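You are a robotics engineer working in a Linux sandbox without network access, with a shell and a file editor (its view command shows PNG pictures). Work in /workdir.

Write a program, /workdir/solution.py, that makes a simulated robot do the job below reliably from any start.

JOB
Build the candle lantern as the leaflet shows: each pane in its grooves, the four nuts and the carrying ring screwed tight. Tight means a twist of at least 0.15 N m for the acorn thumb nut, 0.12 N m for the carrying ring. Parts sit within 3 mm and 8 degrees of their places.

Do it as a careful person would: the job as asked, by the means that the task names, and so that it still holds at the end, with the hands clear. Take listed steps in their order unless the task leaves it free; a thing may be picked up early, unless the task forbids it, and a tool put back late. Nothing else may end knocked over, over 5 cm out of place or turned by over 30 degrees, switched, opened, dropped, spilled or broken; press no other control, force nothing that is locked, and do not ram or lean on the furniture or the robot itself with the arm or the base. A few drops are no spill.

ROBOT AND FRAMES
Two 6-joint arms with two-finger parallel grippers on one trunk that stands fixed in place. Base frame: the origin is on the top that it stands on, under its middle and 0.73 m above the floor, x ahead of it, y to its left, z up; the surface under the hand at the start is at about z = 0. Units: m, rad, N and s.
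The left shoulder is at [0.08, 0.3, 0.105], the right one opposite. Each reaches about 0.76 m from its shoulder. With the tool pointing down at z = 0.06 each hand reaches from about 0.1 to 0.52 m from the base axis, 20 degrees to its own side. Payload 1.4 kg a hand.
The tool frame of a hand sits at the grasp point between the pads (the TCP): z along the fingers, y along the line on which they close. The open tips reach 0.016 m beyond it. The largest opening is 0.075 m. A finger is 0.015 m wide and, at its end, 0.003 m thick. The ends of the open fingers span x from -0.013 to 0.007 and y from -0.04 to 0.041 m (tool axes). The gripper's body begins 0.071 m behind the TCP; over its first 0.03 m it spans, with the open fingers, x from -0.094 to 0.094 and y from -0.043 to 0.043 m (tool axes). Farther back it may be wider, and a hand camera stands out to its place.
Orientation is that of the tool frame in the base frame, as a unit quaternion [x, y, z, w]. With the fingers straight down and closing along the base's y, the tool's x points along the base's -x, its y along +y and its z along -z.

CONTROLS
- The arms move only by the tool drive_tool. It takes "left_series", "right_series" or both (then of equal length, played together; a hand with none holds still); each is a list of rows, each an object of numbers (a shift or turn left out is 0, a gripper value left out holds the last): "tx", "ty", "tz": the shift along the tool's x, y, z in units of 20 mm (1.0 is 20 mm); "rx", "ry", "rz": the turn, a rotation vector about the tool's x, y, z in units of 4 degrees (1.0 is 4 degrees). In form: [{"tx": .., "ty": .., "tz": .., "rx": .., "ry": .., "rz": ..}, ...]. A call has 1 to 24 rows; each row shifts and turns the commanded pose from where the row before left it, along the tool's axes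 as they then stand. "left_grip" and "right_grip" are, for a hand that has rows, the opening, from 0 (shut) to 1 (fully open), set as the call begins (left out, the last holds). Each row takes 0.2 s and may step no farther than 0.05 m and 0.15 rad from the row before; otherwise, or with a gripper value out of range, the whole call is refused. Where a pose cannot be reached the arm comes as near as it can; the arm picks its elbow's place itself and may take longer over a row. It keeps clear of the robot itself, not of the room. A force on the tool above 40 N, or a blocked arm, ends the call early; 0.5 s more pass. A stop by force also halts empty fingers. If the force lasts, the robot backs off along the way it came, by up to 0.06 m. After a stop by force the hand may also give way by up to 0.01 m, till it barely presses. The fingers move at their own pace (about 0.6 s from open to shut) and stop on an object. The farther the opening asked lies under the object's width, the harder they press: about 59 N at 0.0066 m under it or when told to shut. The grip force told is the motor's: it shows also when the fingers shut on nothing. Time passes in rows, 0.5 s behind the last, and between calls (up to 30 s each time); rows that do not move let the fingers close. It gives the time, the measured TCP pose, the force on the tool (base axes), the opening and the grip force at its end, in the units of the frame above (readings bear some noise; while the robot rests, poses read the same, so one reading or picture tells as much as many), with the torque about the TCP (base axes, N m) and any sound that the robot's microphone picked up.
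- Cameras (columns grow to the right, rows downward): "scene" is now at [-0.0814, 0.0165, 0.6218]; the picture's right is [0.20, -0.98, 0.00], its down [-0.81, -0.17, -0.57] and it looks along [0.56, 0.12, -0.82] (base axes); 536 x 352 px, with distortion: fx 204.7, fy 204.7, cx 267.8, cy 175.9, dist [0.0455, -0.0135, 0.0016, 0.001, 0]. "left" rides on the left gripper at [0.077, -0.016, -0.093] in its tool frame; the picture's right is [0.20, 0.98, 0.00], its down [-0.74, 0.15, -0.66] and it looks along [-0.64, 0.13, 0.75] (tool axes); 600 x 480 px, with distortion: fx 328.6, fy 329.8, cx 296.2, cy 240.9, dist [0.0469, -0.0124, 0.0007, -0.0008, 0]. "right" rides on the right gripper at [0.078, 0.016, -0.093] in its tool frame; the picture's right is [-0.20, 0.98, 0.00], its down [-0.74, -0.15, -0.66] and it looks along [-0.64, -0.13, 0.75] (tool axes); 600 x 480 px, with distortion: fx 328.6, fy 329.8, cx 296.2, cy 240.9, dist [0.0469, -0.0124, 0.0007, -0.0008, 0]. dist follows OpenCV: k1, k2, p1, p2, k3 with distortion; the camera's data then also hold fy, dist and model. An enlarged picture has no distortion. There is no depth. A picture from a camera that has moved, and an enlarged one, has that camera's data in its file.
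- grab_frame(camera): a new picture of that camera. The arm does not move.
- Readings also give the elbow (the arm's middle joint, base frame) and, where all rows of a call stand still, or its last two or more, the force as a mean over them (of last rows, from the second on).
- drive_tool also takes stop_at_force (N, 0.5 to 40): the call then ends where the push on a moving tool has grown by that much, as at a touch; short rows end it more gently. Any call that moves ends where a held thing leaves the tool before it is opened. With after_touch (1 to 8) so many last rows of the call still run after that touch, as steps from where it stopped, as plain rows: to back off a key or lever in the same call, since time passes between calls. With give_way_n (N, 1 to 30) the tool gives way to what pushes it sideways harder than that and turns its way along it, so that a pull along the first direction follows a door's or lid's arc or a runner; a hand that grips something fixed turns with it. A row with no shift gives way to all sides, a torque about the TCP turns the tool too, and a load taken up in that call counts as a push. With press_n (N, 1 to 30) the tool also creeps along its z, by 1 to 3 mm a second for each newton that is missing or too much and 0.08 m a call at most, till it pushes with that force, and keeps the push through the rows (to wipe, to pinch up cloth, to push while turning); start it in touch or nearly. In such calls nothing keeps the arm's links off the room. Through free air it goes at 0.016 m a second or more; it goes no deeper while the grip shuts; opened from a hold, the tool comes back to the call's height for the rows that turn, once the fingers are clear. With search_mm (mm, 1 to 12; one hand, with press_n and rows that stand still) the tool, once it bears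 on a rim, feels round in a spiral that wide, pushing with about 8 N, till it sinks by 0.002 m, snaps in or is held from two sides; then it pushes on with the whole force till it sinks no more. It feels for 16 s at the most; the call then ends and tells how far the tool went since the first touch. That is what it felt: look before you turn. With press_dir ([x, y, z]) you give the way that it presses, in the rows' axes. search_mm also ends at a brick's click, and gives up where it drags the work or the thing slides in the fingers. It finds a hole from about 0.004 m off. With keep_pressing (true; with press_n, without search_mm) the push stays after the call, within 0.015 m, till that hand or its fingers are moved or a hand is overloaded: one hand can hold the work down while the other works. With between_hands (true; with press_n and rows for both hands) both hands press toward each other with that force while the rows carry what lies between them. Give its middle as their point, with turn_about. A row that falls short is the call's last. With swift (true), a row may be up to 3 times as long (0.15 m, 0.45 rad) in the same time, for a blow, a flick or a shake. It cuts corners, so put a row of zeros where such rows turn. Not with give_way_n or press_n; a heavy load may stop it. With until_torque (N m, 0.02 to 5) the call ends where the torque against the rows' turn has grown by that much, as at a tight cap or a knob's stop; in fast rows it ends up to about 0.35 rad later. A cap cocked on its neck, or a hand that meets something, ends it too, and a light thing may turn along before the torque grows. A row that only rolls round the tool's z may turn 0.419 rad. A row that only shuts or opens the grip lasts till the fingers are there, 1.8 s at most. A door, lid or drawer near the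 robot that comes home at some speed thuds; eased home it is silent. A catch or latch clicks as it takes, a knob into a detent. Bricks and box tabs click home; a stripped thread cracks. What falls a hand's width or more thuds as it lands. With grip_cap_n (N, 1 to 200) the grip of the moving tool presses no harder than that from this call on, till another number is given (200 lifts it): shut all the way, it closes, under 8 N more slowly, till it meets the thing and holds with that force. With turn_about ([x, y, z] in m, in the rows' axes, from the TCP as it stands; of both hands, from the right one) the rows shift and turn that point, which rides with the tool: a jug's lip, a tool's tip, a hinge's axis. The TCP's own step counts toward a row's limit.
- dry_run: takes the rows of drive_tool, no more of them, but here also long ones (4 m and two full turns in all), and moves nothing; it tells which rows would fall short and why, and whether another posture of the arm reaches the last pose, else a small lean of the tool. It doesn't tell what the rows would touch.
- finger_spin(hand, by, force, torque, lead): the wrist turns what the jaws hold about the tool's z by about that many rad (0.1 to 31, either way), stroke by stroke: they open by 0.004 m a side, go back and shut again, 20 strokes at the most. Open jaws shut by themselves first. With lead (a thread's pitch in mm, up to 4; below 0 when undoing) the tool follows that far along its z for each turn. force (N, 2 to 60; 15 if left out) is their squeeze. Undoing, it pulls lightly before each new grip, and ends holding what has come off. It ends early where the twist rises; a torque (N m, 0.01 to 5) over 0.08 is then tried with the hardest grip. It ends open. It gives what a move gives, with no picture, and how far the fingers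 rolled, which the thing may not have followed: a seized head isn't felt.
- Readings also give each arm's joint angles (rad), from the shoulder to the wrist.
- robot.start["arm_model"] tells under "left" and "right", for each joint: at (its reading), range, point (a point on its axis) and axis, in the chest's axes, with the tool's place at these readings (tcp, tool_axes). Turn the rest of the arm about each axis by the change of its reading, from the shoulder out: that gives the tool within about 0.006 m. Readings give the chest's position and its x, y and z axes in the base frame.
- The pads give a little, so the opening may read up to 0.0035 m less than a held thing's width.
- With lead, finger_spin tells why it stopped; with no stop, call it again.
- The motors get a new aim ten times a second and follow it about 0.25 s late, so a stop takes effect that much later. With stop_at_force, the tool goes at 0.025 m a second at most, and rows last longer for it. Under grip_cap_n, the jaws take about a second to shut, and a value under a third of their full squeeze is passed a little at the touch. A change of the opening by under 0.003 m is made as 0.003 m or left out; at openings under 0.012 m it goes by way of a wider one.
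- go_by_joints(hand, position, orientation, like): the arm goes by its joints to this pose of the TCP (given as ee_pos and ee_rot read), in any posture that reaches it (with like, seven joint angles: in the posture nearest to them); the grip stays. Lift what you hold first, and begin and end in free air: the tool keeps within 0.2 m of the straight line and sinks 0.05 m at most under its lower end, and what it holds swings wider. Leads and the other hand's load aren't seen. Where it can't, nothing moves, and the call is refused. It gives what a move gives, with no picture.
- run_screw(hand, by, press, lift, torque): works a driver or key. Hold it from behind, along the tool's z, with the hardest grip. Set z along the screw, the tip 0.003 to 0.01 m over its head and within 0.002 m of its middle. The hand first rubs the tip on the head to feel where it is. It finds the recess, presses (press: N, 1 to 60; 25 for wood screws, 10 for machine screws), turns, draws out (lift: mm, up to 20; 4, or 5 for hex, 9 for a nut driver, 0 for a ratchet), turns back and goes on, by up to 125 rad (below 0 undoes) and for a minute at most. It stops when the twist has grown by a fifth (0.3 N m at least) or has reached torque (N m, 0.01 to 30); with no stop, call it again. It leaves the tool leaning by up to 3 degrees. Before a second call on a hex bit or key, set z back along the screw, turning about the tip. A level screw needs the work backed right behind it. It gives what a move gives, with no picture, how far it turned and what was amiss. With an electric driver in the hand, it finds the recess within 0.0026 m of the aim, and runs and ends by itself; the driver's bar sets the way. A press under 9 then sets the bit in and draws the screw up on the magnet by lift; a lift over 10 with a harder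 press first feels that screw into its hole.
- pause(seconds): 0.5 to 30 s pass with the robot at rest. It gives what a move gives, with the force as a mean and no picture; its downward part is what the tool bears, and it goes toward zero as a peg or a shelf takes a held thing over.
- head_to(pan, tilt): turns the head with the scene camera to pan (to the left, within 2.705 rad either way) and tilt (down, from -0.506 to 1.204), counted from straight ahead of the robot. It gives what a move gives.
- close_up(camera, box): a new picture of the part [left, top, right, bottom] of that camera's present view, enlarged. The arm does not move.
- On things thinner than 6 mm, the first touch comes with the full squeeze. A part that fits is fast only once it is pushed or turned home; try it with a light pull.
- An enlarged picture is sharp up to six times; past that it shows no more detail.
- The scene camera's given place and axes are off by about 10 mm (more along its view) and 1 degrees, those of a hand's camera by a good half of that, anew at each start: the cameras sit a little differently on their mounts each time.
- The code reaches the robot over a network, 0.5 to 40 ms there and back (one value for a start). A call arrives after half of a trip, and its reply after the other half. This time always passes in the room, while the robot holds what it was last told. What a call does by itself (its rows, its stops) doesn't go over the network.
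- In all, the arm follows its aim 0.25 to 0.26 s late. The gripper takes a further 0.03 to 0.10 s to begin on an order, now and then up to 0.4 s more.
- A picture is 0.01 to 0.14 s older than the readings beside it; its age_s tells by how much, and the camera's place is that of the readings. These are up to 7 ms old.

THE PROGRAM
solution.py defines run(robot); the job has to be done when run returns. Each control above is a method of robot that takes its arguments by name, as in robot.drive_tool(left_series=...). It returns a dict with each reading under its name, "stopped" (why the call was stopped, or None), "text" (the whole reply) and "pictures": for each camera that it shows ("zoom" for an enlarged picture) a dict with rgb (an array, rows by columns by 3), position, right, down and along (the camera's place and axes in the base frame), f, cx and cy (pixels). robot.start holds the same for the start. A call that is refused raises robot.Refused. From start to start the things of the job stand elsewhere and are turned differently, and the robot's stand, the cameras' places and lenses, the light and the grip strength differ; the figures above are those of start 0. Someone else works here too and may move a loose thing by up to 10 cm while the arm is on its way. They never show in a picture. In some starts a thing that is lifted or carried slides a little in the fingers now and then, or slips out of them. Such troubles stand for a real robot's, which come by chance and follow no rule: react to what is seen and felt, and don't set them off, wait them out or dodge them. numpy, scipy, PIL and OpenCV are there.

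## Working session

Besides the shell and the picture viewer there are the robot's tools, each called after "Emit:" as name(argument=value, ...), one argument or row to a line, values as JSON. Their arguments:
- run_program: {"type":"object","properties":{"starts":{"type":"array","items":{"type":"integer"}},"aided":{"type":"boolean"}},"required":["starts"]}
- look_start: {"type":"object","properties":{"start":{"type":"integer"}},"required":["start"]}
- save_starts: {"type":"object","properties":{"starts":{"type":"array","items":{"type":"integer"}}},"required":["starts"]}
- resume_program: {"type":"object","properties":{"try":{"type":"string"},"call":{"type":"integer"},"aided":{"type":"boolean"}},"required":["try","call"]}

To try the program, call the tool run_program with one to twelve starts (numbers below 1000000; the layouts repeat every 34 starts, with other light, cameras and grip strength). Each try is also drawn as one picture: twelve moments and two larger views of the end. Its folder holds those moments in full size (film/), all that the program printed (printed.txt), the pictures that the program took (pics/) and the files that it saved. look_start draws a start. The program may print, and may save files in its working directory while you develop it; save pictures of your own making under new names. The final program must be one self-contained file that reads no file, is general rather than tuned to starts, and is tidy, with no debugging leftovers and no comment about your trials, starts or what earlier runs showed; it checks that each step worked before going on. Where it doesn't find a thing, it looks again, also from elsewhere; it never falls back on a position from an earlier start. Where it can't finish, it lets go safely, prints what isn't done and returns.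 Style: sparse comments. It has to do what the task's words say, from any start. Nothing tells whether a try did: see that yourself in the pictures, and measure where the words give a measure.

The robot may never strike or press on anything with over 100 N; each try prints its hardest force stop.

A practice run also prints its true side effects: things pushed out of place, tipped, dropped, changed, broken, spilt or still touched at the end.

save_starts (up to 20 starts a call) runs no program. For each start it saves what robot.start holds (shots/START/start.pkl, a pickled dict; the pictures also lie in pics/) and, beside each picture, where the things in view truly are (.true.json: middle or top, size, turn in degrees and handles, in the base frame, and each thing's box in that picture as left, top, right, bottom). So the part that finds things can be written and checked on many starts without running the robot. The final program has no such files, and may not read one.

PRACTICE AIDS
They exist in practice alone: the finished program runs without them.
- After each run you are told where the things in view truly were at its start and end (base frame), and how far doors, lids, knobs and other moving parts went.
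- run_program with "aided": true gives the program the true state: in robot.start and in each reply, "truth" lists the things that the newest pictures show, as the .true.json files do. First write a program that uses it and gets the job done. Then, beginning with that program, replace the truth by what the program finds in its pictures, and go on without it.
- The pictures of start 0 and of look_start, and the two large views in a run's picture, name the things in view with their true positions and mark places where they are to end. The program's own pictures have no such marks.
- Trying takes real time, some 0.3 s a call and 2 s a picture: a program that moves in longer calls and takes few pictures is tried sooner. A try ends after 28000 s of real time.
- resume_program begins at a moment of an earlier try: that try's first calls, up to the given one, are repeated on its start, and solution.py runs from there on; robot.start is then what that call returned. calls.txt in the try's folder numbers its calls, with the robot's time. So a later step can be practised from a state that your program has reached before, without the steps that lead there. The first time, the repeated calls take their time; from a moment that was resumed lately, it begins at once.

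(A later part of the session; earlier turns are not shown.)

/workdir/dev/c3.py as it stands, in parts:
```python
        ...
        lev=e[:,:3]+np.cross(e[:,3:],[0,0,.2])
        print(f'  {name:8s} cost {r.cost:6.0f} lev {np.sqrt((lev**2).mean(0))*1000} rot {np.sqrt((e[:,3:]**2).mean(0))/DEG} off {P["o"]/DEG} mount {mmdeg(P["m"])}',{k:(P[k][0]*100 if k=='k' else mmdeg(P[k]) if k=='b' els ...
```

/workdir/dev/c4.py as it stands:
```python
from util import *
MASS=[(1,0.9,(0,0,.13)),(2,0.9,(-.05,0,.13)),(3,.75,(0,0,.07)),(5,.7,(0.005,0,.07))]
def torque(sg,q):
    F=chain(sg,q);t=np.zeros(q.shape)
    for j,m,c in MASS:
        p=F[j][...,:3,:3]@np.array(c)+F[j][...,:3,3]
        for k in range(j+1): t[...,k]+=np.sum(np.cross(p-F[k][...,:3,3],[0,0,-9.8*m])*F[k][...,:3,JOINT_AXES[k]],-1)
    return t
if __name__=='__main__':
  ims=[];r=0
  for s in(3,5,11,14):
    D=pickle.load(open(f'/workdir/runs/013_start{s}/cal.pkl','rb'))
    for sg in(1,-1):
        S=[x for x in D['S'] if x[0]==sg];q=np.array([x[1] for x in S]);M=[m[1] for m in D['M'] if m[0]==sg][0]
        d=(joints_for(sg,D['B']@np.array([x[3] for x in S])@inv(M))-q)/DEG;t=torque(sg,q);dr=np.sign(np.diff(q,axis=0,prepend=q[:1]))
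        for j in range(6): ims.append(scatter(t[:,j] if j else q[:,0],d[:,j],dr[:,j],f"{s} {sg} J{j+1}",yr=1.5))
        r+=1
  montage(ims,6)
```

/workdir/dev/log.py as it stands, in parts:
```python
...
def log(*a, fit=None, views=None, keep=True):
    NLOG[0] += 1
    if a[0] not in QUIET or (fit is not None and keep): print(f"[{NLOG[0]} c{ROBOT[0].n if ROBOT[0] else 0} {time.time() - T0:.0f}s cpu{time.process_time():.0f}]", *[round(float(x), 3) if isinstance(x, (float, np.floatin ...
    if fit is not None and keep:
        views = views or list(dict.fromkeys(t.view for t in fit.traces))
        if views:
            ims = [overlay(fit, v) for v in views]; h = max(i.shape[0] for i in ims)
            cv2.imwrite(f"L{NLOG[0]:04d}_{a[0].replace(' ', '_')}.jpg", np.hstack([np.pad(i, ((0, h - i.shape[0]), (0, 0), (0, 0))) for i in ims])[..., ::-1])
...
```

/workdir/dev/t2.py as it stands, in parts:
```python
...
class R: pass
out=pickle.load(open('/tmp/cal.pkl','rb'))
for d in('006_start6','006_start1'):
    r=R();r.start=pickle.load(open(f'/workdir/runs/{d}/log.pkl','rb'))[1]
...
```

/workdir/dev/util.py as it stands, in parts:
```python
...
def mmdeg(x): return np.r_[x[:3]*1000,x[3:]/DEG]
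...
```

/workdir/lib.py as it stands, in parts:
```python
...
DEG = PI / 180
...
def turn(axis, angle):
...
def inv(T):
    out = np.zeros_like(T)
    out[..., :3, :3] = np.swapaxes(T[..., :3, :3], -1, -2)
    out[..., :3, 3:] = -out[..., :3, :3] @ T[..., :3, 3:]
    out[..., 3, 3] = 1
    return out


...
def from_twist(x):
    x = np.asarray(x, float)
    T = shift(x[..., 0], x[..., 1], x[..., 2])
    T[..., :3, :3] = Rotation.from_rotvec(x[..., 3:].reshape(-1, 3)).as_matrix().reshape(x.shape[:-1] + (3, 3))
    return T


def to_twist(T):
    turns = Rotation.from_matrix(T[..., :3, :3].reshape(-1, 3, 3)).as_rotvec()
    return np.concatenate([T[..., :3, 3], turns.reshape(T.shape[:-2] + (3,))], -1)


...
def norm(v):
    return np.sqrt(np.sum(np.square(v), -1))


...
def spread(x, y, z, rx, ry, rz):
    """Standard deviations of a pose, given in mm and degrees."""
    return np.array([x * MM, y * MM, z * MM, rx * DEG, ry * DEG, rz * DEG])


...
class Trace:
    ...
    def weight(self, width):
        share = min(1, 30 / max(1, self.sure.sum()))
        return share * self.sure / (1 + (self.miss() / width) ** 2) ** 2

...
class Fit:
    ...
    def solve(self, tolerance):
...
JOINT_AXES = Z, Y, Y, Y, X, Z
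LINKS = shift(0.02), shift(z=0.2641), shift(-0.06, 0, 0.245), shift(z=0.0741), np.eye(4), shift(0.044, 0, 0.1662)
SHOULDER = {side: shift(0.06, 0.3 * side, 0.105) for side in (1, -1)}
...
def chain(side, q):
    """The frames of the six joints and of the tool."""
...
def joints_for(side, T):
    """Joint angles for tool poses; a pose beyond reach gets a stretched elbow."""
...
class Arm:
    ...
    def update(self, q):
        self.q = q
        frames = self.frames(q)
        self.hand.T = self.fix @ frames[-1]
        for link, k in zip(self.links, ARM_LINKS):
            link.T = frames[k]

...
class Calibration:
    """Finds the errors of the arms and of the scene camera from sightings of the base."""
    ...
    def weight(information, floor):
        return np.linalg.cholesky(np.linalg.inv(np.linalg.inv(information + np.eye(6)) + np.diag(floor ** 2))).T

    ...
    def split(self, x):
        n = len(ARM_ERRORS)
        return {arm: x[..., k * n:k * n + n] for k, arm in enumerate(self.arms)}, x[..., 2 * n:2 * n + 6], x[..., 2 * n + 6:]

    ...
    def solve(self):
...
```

View /tmp/a.png

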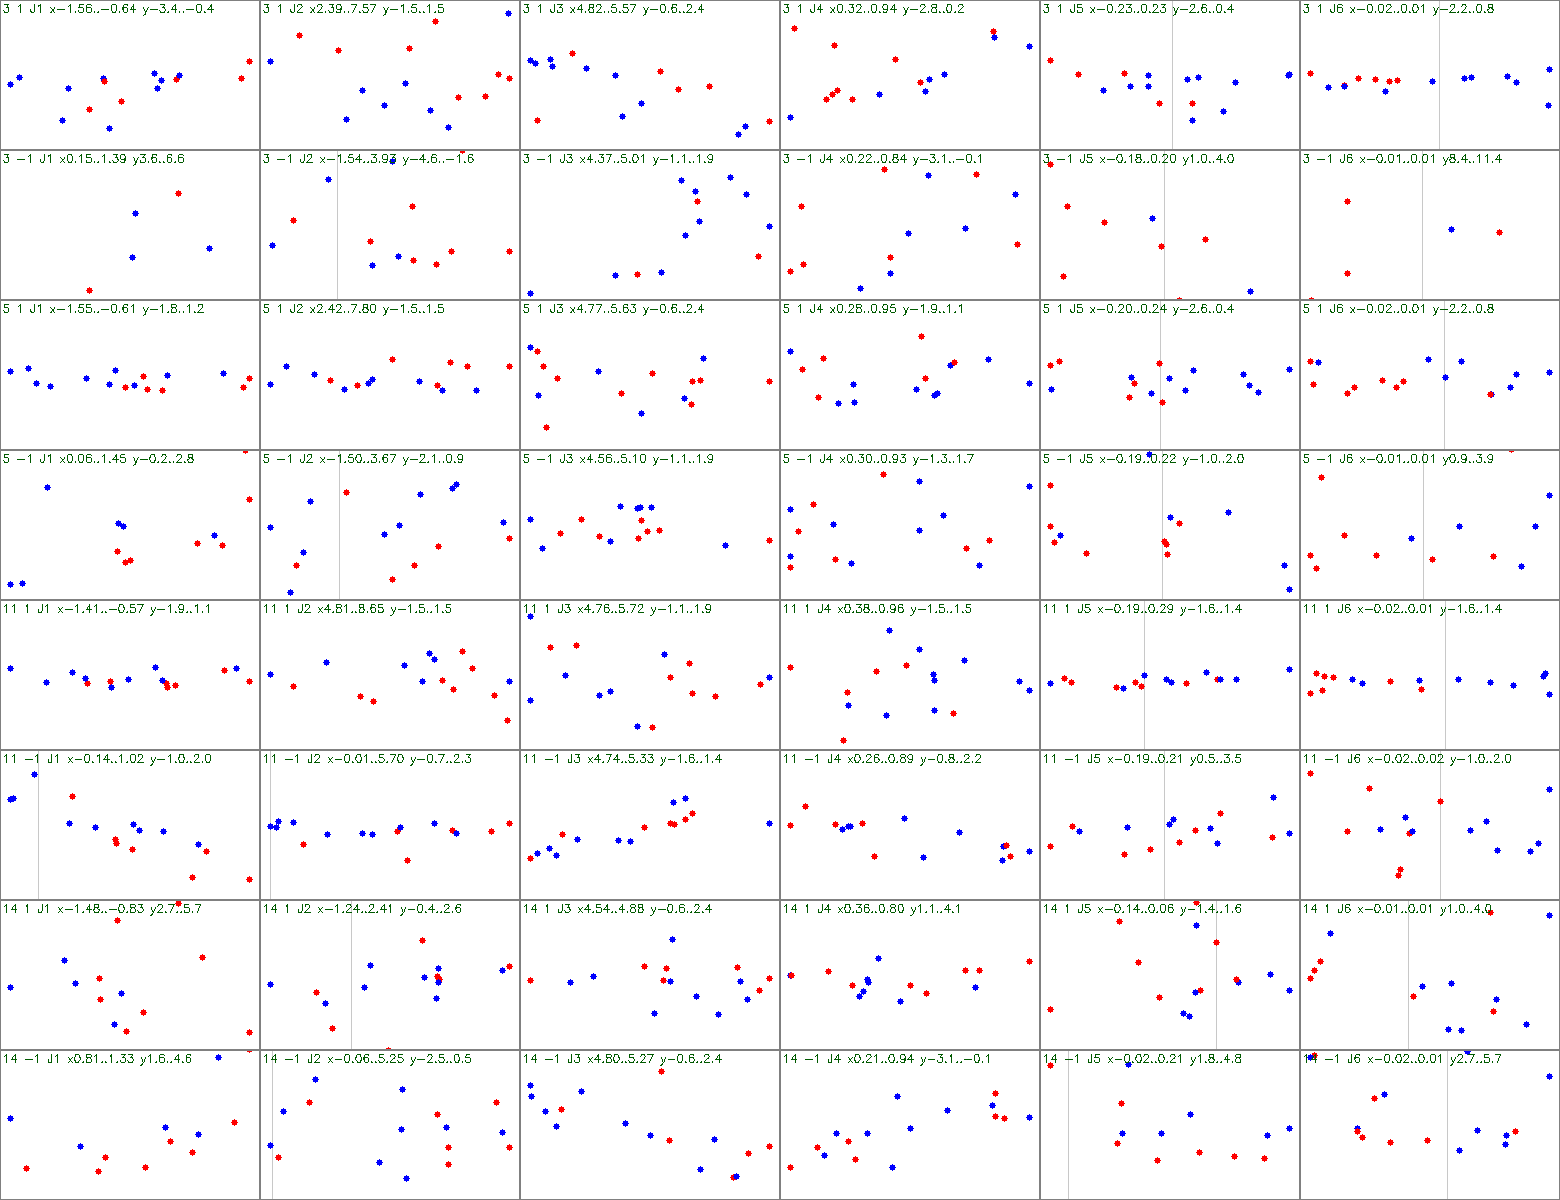

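```bash
cd /workdir/dev; cat > c5.py <<'EOF'
from util import *
for s,sg in((3,-1),(3,1),(14,-1)):
    D=pickle.load(open(f'/workdir/runs/013_start{s}/cal.pkl','rb'))
    S=[x for x in D['S'] if x[0]==sg];q=np.array([x[1] for x in S]);M=[m[1] for m in D['M'] if m[0]==sg][0]
    T=D['B']@np.array([x[3] for x in S])@inv(M);R=chain(sg,q)[-1];print(s,sg)
    for qq,t,r in zip(q,T,R):
        e=to_twist(inv(r)@t);print(np.round(qq/DEG).astype(int),'tool',mmdeg(e).round(1),'world',mmdeg(np.r_[r[:3,:3]@e[:3],r[:3,:3]@e[3:]]).round(1))
EOF
python3 c5.py
```

```text
3 -1
[ 46 -33 108  81   2  -8] tool [-1.2 15.1  6.1  0.5 -4.3  5.2] world [-9.2 11.9 -6.3  4.7 -1.6 -4.6]
[ 45 -26 104  80   4  48] tool [ 5.7 13.4 -6.5 -2.8 -2.6  5. ] world [-6.9 12.2  7.5  4.1 -1.8 -4.5]
[ 58 -31 113  75  16  62] tool [ 8.1 15.  -9.6 -3.1 -1.5  5.9] world [-10.4  14.1   8.6   5.2  -0.9  -4.3]
[ 57 -42 113  80  11  18] tool [-3.3 17.4 -9.2 -1.6 -4.3  6.2] world [-12.   12.9   9.5   6.2  -0.8  -4.4]
[ 70 -31 109  82  20   0] tool [-8.9 18.8 -8.3  0.  -3.9  6.3] world [-16.4  14.6   4.2   6.   -0.6  -4.3]
[ 68 -15 102  83  22  28] tool [ 0.3 19.3 -7.2 -1.5 -3.1  6.3] world [-14.   15.    1.9   5.5  -1.4  -4.5]
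[ 80 -41 118  80  29  84] tool [ 12.2  15.7 -12.3  -3.   -0.3   6.7] world [-15.7  14.6   9.4   6.1   0.7  -4.1]
[ 70 -57 122  79  18  39] tool [-4.8 16.6 -9.3 -2.2 -3.9  8.5] world [-8.7 11.9 12.8  7.6  0.7 -5.9]
[ 47 -51 118  79   4 -39] tool [-11.9   7.6  -9.9   2.9  -4.6   5.4] world [-11.2   8.7   9.9   6.4  -1.5  -3.9]
[ 21 -54 118  83 -15 -28] tool [ -7.8   7.8 -10.4   2.1  -4.4   4. ] world [-6.8  5.5 12.4  4.2 -2.4 -4.1]
[ 32 -36 116  72  -7  33] tool [ 1.7 11.3 -6.9 -2.  -3.5  4.6] world [-4.7  8.3  9.4  3.7 -1.8 -4.6]
[ 20 -26 110  76 -17  10] tool [ 0.3  8.7 -4.4 -0.6 -4.1  3.8] world [-3.5  6.1  6.8  2.4 -2.2 -4.6]
[  8 -20 106  83 -27 -21] tool [-0.3  5.4 -3.2  1.5 -3.9  3. ] world [-3.1  2.7  4.8  1.2 -2.2 -4.5]
[ 24 -28 108  81 -16 -60] tool [-7.   4.7 -5.4  3.8 -2.6  4.1] world [-5.4  4.9  6.9  3.2 -2.2 -4.8]
[ 38 -19 104  78  -6 -42] tool [-8.4  8.5 -4.3  2.9 -3.7  4.6] world [-7.9  8.3  5.4  3.9 -2.2 -4.7]
[ 30  -7  95  82 -10  -4] tool [-2.1 11.1 -5.9  0.4 -4.5  4. ] world [-4.9  8.6  8.   2.4 -2.8 -4.6]
3 1
[-56   7  77  74  11  13] tool [-2.9 -7.   2.8 -0.7 -0.7  1.2] world [-5.7 -5.7 -0.7 -0.4 -1.3 -0.7]
[-58  13  69  79   9  54] tool [-7.2 -3.2  4.7 -0.7 -0.   0.9] world [-5.7 -6.8 -2.7 -0.2 -0.9 -0.6]
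[-53  17  67  80  16  95] tool [-8.8  2.8  5.2 -0.4  0.5  1.2] world [-6.5 -8.2 -2.  -0.2 -1.  -0.9]
[-37  10  80  76  34  70] tool [-5.6 -1.3  4.1 -0.8 -0.   1.4] world [-3.6 -6.1 -0.  -0.5 -1.4 -0.6]
[-52  -3  90  65  17 -20] tool [ 2.1 -5.1  3.9 -0.3 -0.8  1.3] world [-4.5 -4.5 -2.  -0.2 -1.3 -0.7]
[-57  -7  95  63   9  43] tool [-6.3 -4.8  2.9 -0.5 -0.2  1.1] world [-5.8 -6.1 -0.7 -0.1 -1.  -0.8]
[-38 -11 105  58  29  91] tool [-7.7  0.8  1.8 -0.5  0.1  1.5] world [-5.1 -5.7  2.2 -0.3 -1.3 -0.9]
[-68 -26 117  50  -4  35] tool [-7.6 -6.   1.2 -0.3 -0.2  1.4] world [-7.2 -6.6  0.4  0.2 -1.  -1. ]
[-78 -20 110  54 -15  -1] tool [ -3.1 -10.1   1.1  -0.2  -0.1   1.4] world [-8.3 -6.6 -1.   0.4 -0.9 -1. ]
[-72 -13 104  54  -8 -36] tool [ 4.8 -9.1  1.7 -0.1 -0.2  1.5] world [-8.4 -5.9 -1.7  0.4 -0.9 -1.1]
[-77   2  86  67 -15  18] tool [-5.8 -9.3  3.5 -0.3 -0.1  1. ] world [-8.  -7.  -4.4  0.2 -0.7 -0.8]
[-90   7  86  69 -31 -20] tool [  0.9 -13.    2.3  -0.3  -0.2   1.2] world [-9.5 -6.3 -6.8  0.5 -0.7 -0.9]
[-65   2  81  70   1 -36] tool [ 5.6 -8.1  4.5 -0.2 -0.7  1.3] world [-8.1 -6.2 -3.7  0.  -1.2 -0.9]
[-69  20  62  80  -5  13] tool [-4.5 -9.5  5.8 -0.5 -0.3  0.9] world [-7.5 -7.4 -5.7  0.  -0.8 -0.8]
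[-69  22  59  81  -6 -39] tool [ 6.2 -9.2  5.5 -0.2 -0.6  1.1] world [-8.6 -6.6 -6.   0.1 -0.8 -0.9]
[ -88   22   64   82  -32 -112] tool [14.6  2.6  3.7 -0.1 -0.7  0.9] world [-10.1  -5.8  -9.9   0.8  -0.7  -0.5]
14 -1
[ 70 -18 101  72  -8 -24] tool [-4.1  4.5  0.2  2.4 -0.6  0.8] world [-4.9  3.4  1.3  0.9 -1.8 -1.7]
[ 66 -12 101  69 -14  19] tool [ 0.1  7.3  0.5  2.  -1.7  0.8] world [-5.7  4.3  1.9 -0.1 -2.  -1.9]
[ 55  -9  98  74 -25  -9] tool [-0.4  5.4  2.8  2.5 -0.8  1. ] world [-5.2  3.1 -0.4 -0.5 -1.9 -2. ]
[ 58 -17 103  72 -19 -54] tool [-1.   4.7  2.2  2.4  0.5  1.3] world [-4.9 -0.1 -2.   0.5 -1.5 -2.3]
[ 46 -20 103  80 -29 -26] tool [ 0.   4.9  3.6  2.5 -0.1  0.8] world [-5.2  2.6 -1.6 -0.8 -1.7 -1.9]
[ 48  -8  96  79 -27 -92] tool [-2.2  3.2  1.7  1.1  2.1  1.2] world [-4.  -0.5 -1.2 -0.7 -1.6 -2. ]
[ 57   4  85  83 -23 -57] tool [-2.   2.8  3.8  2.2  1.3  1.3] world [-4.2  1.6 -2.5 -0.6 -2.  -2. ]
[ 63   2  83  83 -14 -97] tool [-3.9  0.7  2.5  0.7  2.2  1.4] world [-4.2  1.2 -1.7 -0.3 -1.8 -2. ]
[ 66  -8  91  80 -10 -77] tool [-5.2  2.3  1.6  1.4  1.8  1.3] world [-5.6  1.5 -1.   0.  -1.7 -2. ]
[ 69   1  85  80 -10  14] tool [-0.8  5.9  5.4  2.3 -1.3  1.3] world [-4.8  5.3 -3.7 -0.3 -2.1 -2. ]
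[ 74 -19 108  63  -4  39] tool [ 1.7  6.   4.1  1.5 -2.   1.2] world [-4.8  5.4 -2.1  0.1 -1.6 -2.2]
[ 72 -36 117  64  -7  15] tool [-1.5  7.3  1.7  1.9 -1.   1. ] world [-5.6  5.2  1.2  0.  -1.2 -2.1]
[ 72 -42 119  67  -6 -16] tool [-3.   5.8  1.8  2.3 -0.4  1.3] world [-5.7  3.7 -0.2  0.6 -1.1 -2.3]
[ 76 -37 117  66   0 -45] tool [-5.3  4.5  0.6  2.1  0.7  1.3] world [-6.5  2.4 -0.1  0.7 -1.1 -2.2]
[ 63 -47 126  61 -16  31] tool [ 1.9  6.4  0.6  1.1 -2.3  0.6] world [-5.4  3.3  2.   0.6 -1.4 -2.1]
[ 52 -44 126  62 -26  19] tool [-0.1  6.6 -0.9  1.7 -2.   0.8] world [-4.3  2.9  4.2  0.1 -1.3 -2.4]
```

```bash
cd /workdir/dev; cat > c6.py <<'EOF'
from util import *
from c4 import torque
import glob
DS=[]
for f in sorted(glob.glob('/workdir/runs/013_*/cal.pkl')):
    D=pickle.load(open(f,'rb'))
    for sg in(1,-1):
        S=[x for x in D['S'] if x[0]==sg];m=[m for m in D['M'] if m[0]==sg][0]
        DS.append(dict(n=f.split('/')[-2][9:]+'LR'[sg<0],sg=sg,q=np.array([x[1] for x in S]),seen=np.array([x[3] for x in S]),W=np.array([x[4] for x in S]),Mf=m[1],Wf=m[2],M=D['mount'][sg],B=D['B']))
out=pickle.load(open('/tmp/cal.pkl','rb'))
for d in('006_start6','006_start1'):
  for sg in(1,-1):
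    D=[o for o in out if o['d']==d and o['sg']==sg and o['Q']>.7];M=D[0]['M']
    DS.append(dict(n=d[9:]+'LR'[sg<0],sg=sg,q=joints_for(sg,np.array([o['told'] for o in D])@inv(M)),seen=inv(D[0]['base'])@np.array([o['cam'] for o in D]),W=np.array([Calibration.weight(o['A'],spread(.4,.4,.5,.08,.08,.08)) for o in D]),Mf=D[0]['Mf'],Wf=Calibration.weight(D[0]['Af'],spread(.2,.2,.5,.1,.1,.1)),M=M,B=D[0]['base']))
def fit(D,extra):
    S=dict(o=np.array([1,1,1,2.5,2.5,2.5])*DEG,m=spread(3.5,3.5,7,.5,.5,.5),w=spread(.4,.4,.1,.01,.01,.4));S.update(extra);keys=list(S);sig=np.concatenate([S[k] for k in keys])
    q=D['q'];sg=D['sg'];tq=torque(sg,q);dr=np.sign(np.diff(q,axis=0,prepend=q[:1]))
    def miss(x):
        P=lambda k:(x*sig)[:,None,6*keys.index(k):6*keys.index(k)+6] if k in keys else np.zeros((len(x),1,6))
        qq=q+P('o')+P('s')*tq+P('l')*dr+P('g')*q+P('n')*np.tanh(tq/np.array([1,.3,.3,.05,.03,.005]))+P('c')*np.sin(q)+P('e')*np.cos(q)+P('c2')*np.sin(2*q)+P('e2')*np.cos(2*q)
        T=SHOULDER[sg]@from_twist(P('b'))
        for k in range(6): T=T@turn(JOINT_AXES[k],qq[...,k])@LINKS[k]@from_twist(P('k%d'%k))
        M=D['M']@from_twist(P('m'));e=to_twist(inv(D['B']@from_twist(P('w'))@D['seen'])@T@M)
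        return np.concatenate([(D['W']@e[...,None])[...,0],to_twist(inv(D['Mf'])@M)@D['Wf'].T],1)
    x=np.zeros(len(sig))
    for tol in(100,20,8,8,8):
        m=miss(x+np.r_[np.zeros((1,len(x))),1e-3*np.eye(len(x))]);w=1/np.sqrt(1+(m[0]**2).sum(1,keepdims=True)/tol**2)
        J=((m[1:]-m[0])*w*1e3).reshape(len(x),-1);H=J@J.T+np.eye(len(x));x=x-np.linalg.solve(H,J@(m[0]*w).ravel()+x)
    m=miss(x[None])[0];return (64*np.log(1+(m**2).sum(1)/64)).sum()+x@x+np.linalg.slogdet(H)[1],dict(zip(keys,(x*sig).reshape(-1,6))),norm(m)
f6=lambda v:np.full(6,v*DEG)
sag=np.array([0,.002,.003,.012,.02,0.1]);lk={'k%d'%k:spread(.7,.7,.7,.25,.25,.25) for k in range(5)}
if __name__=='__main__':
  print(' '*12,[D['n'] for D in DS])
  for name,e in dict(plain={},sag=dict(s=sag),lash=dict(l=f6(.2)),sgn=dict(n=f6(.4)),gain=dict(g=f6(1)),harm=dict(c=f6(1),e=f6(1)),harm2=dict(c2=f6(.5),e2=f6(.5)),base=dict(b=spread(5,5,3,.6,.6,.6)),bpos=dict(b=spread(8,8,.1,.01,.01,.01)),btilt=dict(b=spread(.1,.1,.1,1,1,.01)),links=lk,blinks=dict(b=spread(5,5,3,.6,.6,.6),**lk),bsag=dict(s=sag,b=spread(5,5,3,.6,.6,.6)),bharm=dict(c=f6(1),e=f6(1),b=spread(5,5,3,.6,.6,.6))).items():
    c=np.array([fit(D,e)[0] for D in DS]);print(f'{name:8s}',int(c.sum()),c.astype(int))
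EOF
python3 c6.py
```

```text
             ['11L', '11R', '14L', '14R', '3L', '3R', '5L', '5R', '6L', '6R', '1L', '1R']
plain    4703 [ 276  296  350  442  428 1011  299  351  390  310  249  296]
sag      4267 [274 267 302 406 410 881 292 278 302 316 242 292]
lash     4681 [278 288 351 436 399 996 287 364 375 333 262 305]
sgn      4311 [275 292 290 395 416 831 302 308 345 320 236 296]
gain     4319 [285 274 306 391 409 905 302 292 280 313 247 308]
harm     4315 [285 278 300 394 407 891 307 296 279 308 251 314]
harm2    4286 [279 280 300 398 397 876 306 294 282 306 251 311]
base     3226 [245 214 310 331 190 609 199 281 211 233 190 208]
bpos     3906 [279 215 325 402 374 605 305 328 240 302 226 300]
btilt    4023 [ 246  299  353  377  232 1016  196  314  327  248  208  201]
links    3959 [256 264 320 363 285 947 230 290 264 268 218 247]
blinks   3200 [248 214 297 319 197 600 202 277 197 234 195 216]
bsag     3086 [252 215 254 328 196 573 198 235 197 223 195 216]
bharm    3235 [263 232 262 338 215 580 214 250 208 232 200 237]
```

```bash
cd /workdir && ls -la . src dev tools && cat build.sh && wc -l src/*.py dev/*.py
```

```text
.:
total 188
drwxr-xr-x 10 agent agent  4096 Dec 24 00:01 .
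drwxr-xr-x 22 root  root   4096 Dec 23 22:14 ..
drwxr-xr-x  2 agent agent  4096 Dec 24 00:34 __pycache__
-rw-r--r--  1 agent agent  3520 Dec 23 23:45 a1.py
-rw-r--r--  1 agent agent  1624 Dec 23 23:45 a2.py
-rw-r--r--  1 agent agent  2295 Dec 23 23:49 a3.py
-rw-r--r--  1 agent agent  1188 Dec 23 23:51 a4.py
-rwxr-xr-x  1 agent agent   301 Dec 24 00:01 build.sh
drwxr-xr-x  2 agent agent  4096 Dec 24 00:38 dev
-rw-r--r--  1 agent agent  1102 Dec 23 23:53 k2.py
-rw-r--r--  1 agent agent  1583 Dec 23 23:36 kin.py
-rw-r--r--  1 agent agent 50480 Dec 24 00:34 lib.py
drwxr-xr-x  2 agent agent  4096 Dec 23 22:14 pics
drwxr-xr-x 18 agent agent  4096 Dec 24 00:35 runs
drwxr-xr-x 22 agent agent  4096 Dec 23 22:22 shots
-rw-r--r--  1 agent agent 54547 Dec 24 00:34 solution.py
drwxr-xr-x  2 agent agent  4096 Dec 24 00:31 src
drwxr-xr-x  3 agent agent  4096 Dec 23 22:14 start0
drwxr-xr-x  2 agent agent  4096 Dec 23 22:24 tools
-rw-r--r--  1 agent agent  3764 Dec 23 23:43 v0.py
-rw-r--r--  1 agent agent  4093 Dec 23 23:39 x0.py

dev:
total 72
drwxr-xr-x  2 agent agent 4096 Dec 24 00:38 .
drwxr-xr-x 10 agent agent 4096 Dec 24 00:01 ..
-rw-r--r--  1 agent agent  283 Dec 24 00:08 b1.py
-rw-r--r--  1 agent agent 1452 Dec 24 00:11 b2.py
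-rw-r--r--  1 agent agent 1438 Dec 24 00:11 b3.py
-rw-r--r--  1 agent agent 1700 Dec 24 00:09 c1.py
-rw-r--r--  1 agent agent 2547 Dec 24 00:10 c2.py
-rw-r--r--  1 agent agent 2575 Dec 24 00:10 c3.py
-rw-r--r--  1 agent agent  905 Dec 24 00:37 c4.py
-rw-r--r--  1 agent agent  489 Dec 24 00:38 c5.py
-rw-r--r--  1 agent agent 3015 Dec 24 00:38 c6.py
-rw-r--r--  1 agent agent  617 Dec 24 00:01 f1.py
-rw-r--r--  1 agent agent 3462 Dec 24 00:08 f2.py
-rw-r--r--  1 agent agent 2363 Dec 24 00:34 log.py
-rw-r--r--  1 agent agent 1700 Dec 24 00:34 r1.py
-rw-r--r--  1 agent agent 1567 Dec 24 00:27 t1.py
-rw-r--r--  1 agent agent 1340 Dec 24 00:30 t2.py
-rw-r--r--  1 agent agent 3450 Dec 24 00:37 util.py

src:
total 72
drwxr-xr-x  2 agent agent  4096 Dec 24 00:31 .
drwxr-xr-x 10 agent agent  4096 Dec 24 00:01 ..
-rw-r--r--  1 agent agent  3724 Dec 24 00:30 10_geom.py
-rw-r--r--  1 agent agent 11100 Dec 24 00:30 20_shapes.py
-rw-r--r--  1 agent agent 12976 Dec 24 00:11 30_vision.py
-rw-r--r--  1 agent agent  1848 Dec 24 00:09 35_kin.py
-rw-r--r--  1 agent agent 12429 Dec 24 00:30 40_arm.py
-rw-r--r--  1 agent agent  8393 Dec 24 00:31 60_bench.py

tools:
total 12
drwxr-xr-x  2 agent agent 4096 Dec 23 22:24 .
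drwxr-xr-x 10 agent agent 4096 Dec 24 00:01 ..
-rwxr-xr-x  1 agent agent  609 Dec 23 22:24 m.py
#!/bin/bash
cd /workdir; python3 - "$@" <<'PY'
import sys,glob
t='\n\n'.join(open(f).read().rstrip('\n')+'\n' for f in sorted(glob.glob('src/*.py')))
open('lib.py','w').write(t)
open('solution.py','w').write(t+''.join('\n\n'+open(f).read() for f in sys.argv[1:]))
PY
python3 -m py_compile solution.py
  140 src/10_geom.py
  222 src/20_shapes.py
  258 src/30_vision.py
   38 src/35_kin.py
  252 src/40_arm.py
  169 src/60_bench.py
    4 dev/b1.py
   23 dev/b2.py
   23 dev/b3.py
   21 dev/c1.py
   33 dev/c2.py
   33 dev/c3.py
   18 dev/c4.py
    7 dev/c5.py
   35 dev/c6.py
   10 dev/f1.py
   56 dev/f2.py
   34 dev/log.py
   18 dev/r1.py
   25 dev/t1.py
   18 dev/t2.py
   51 dev/util.py
 1488 total
```

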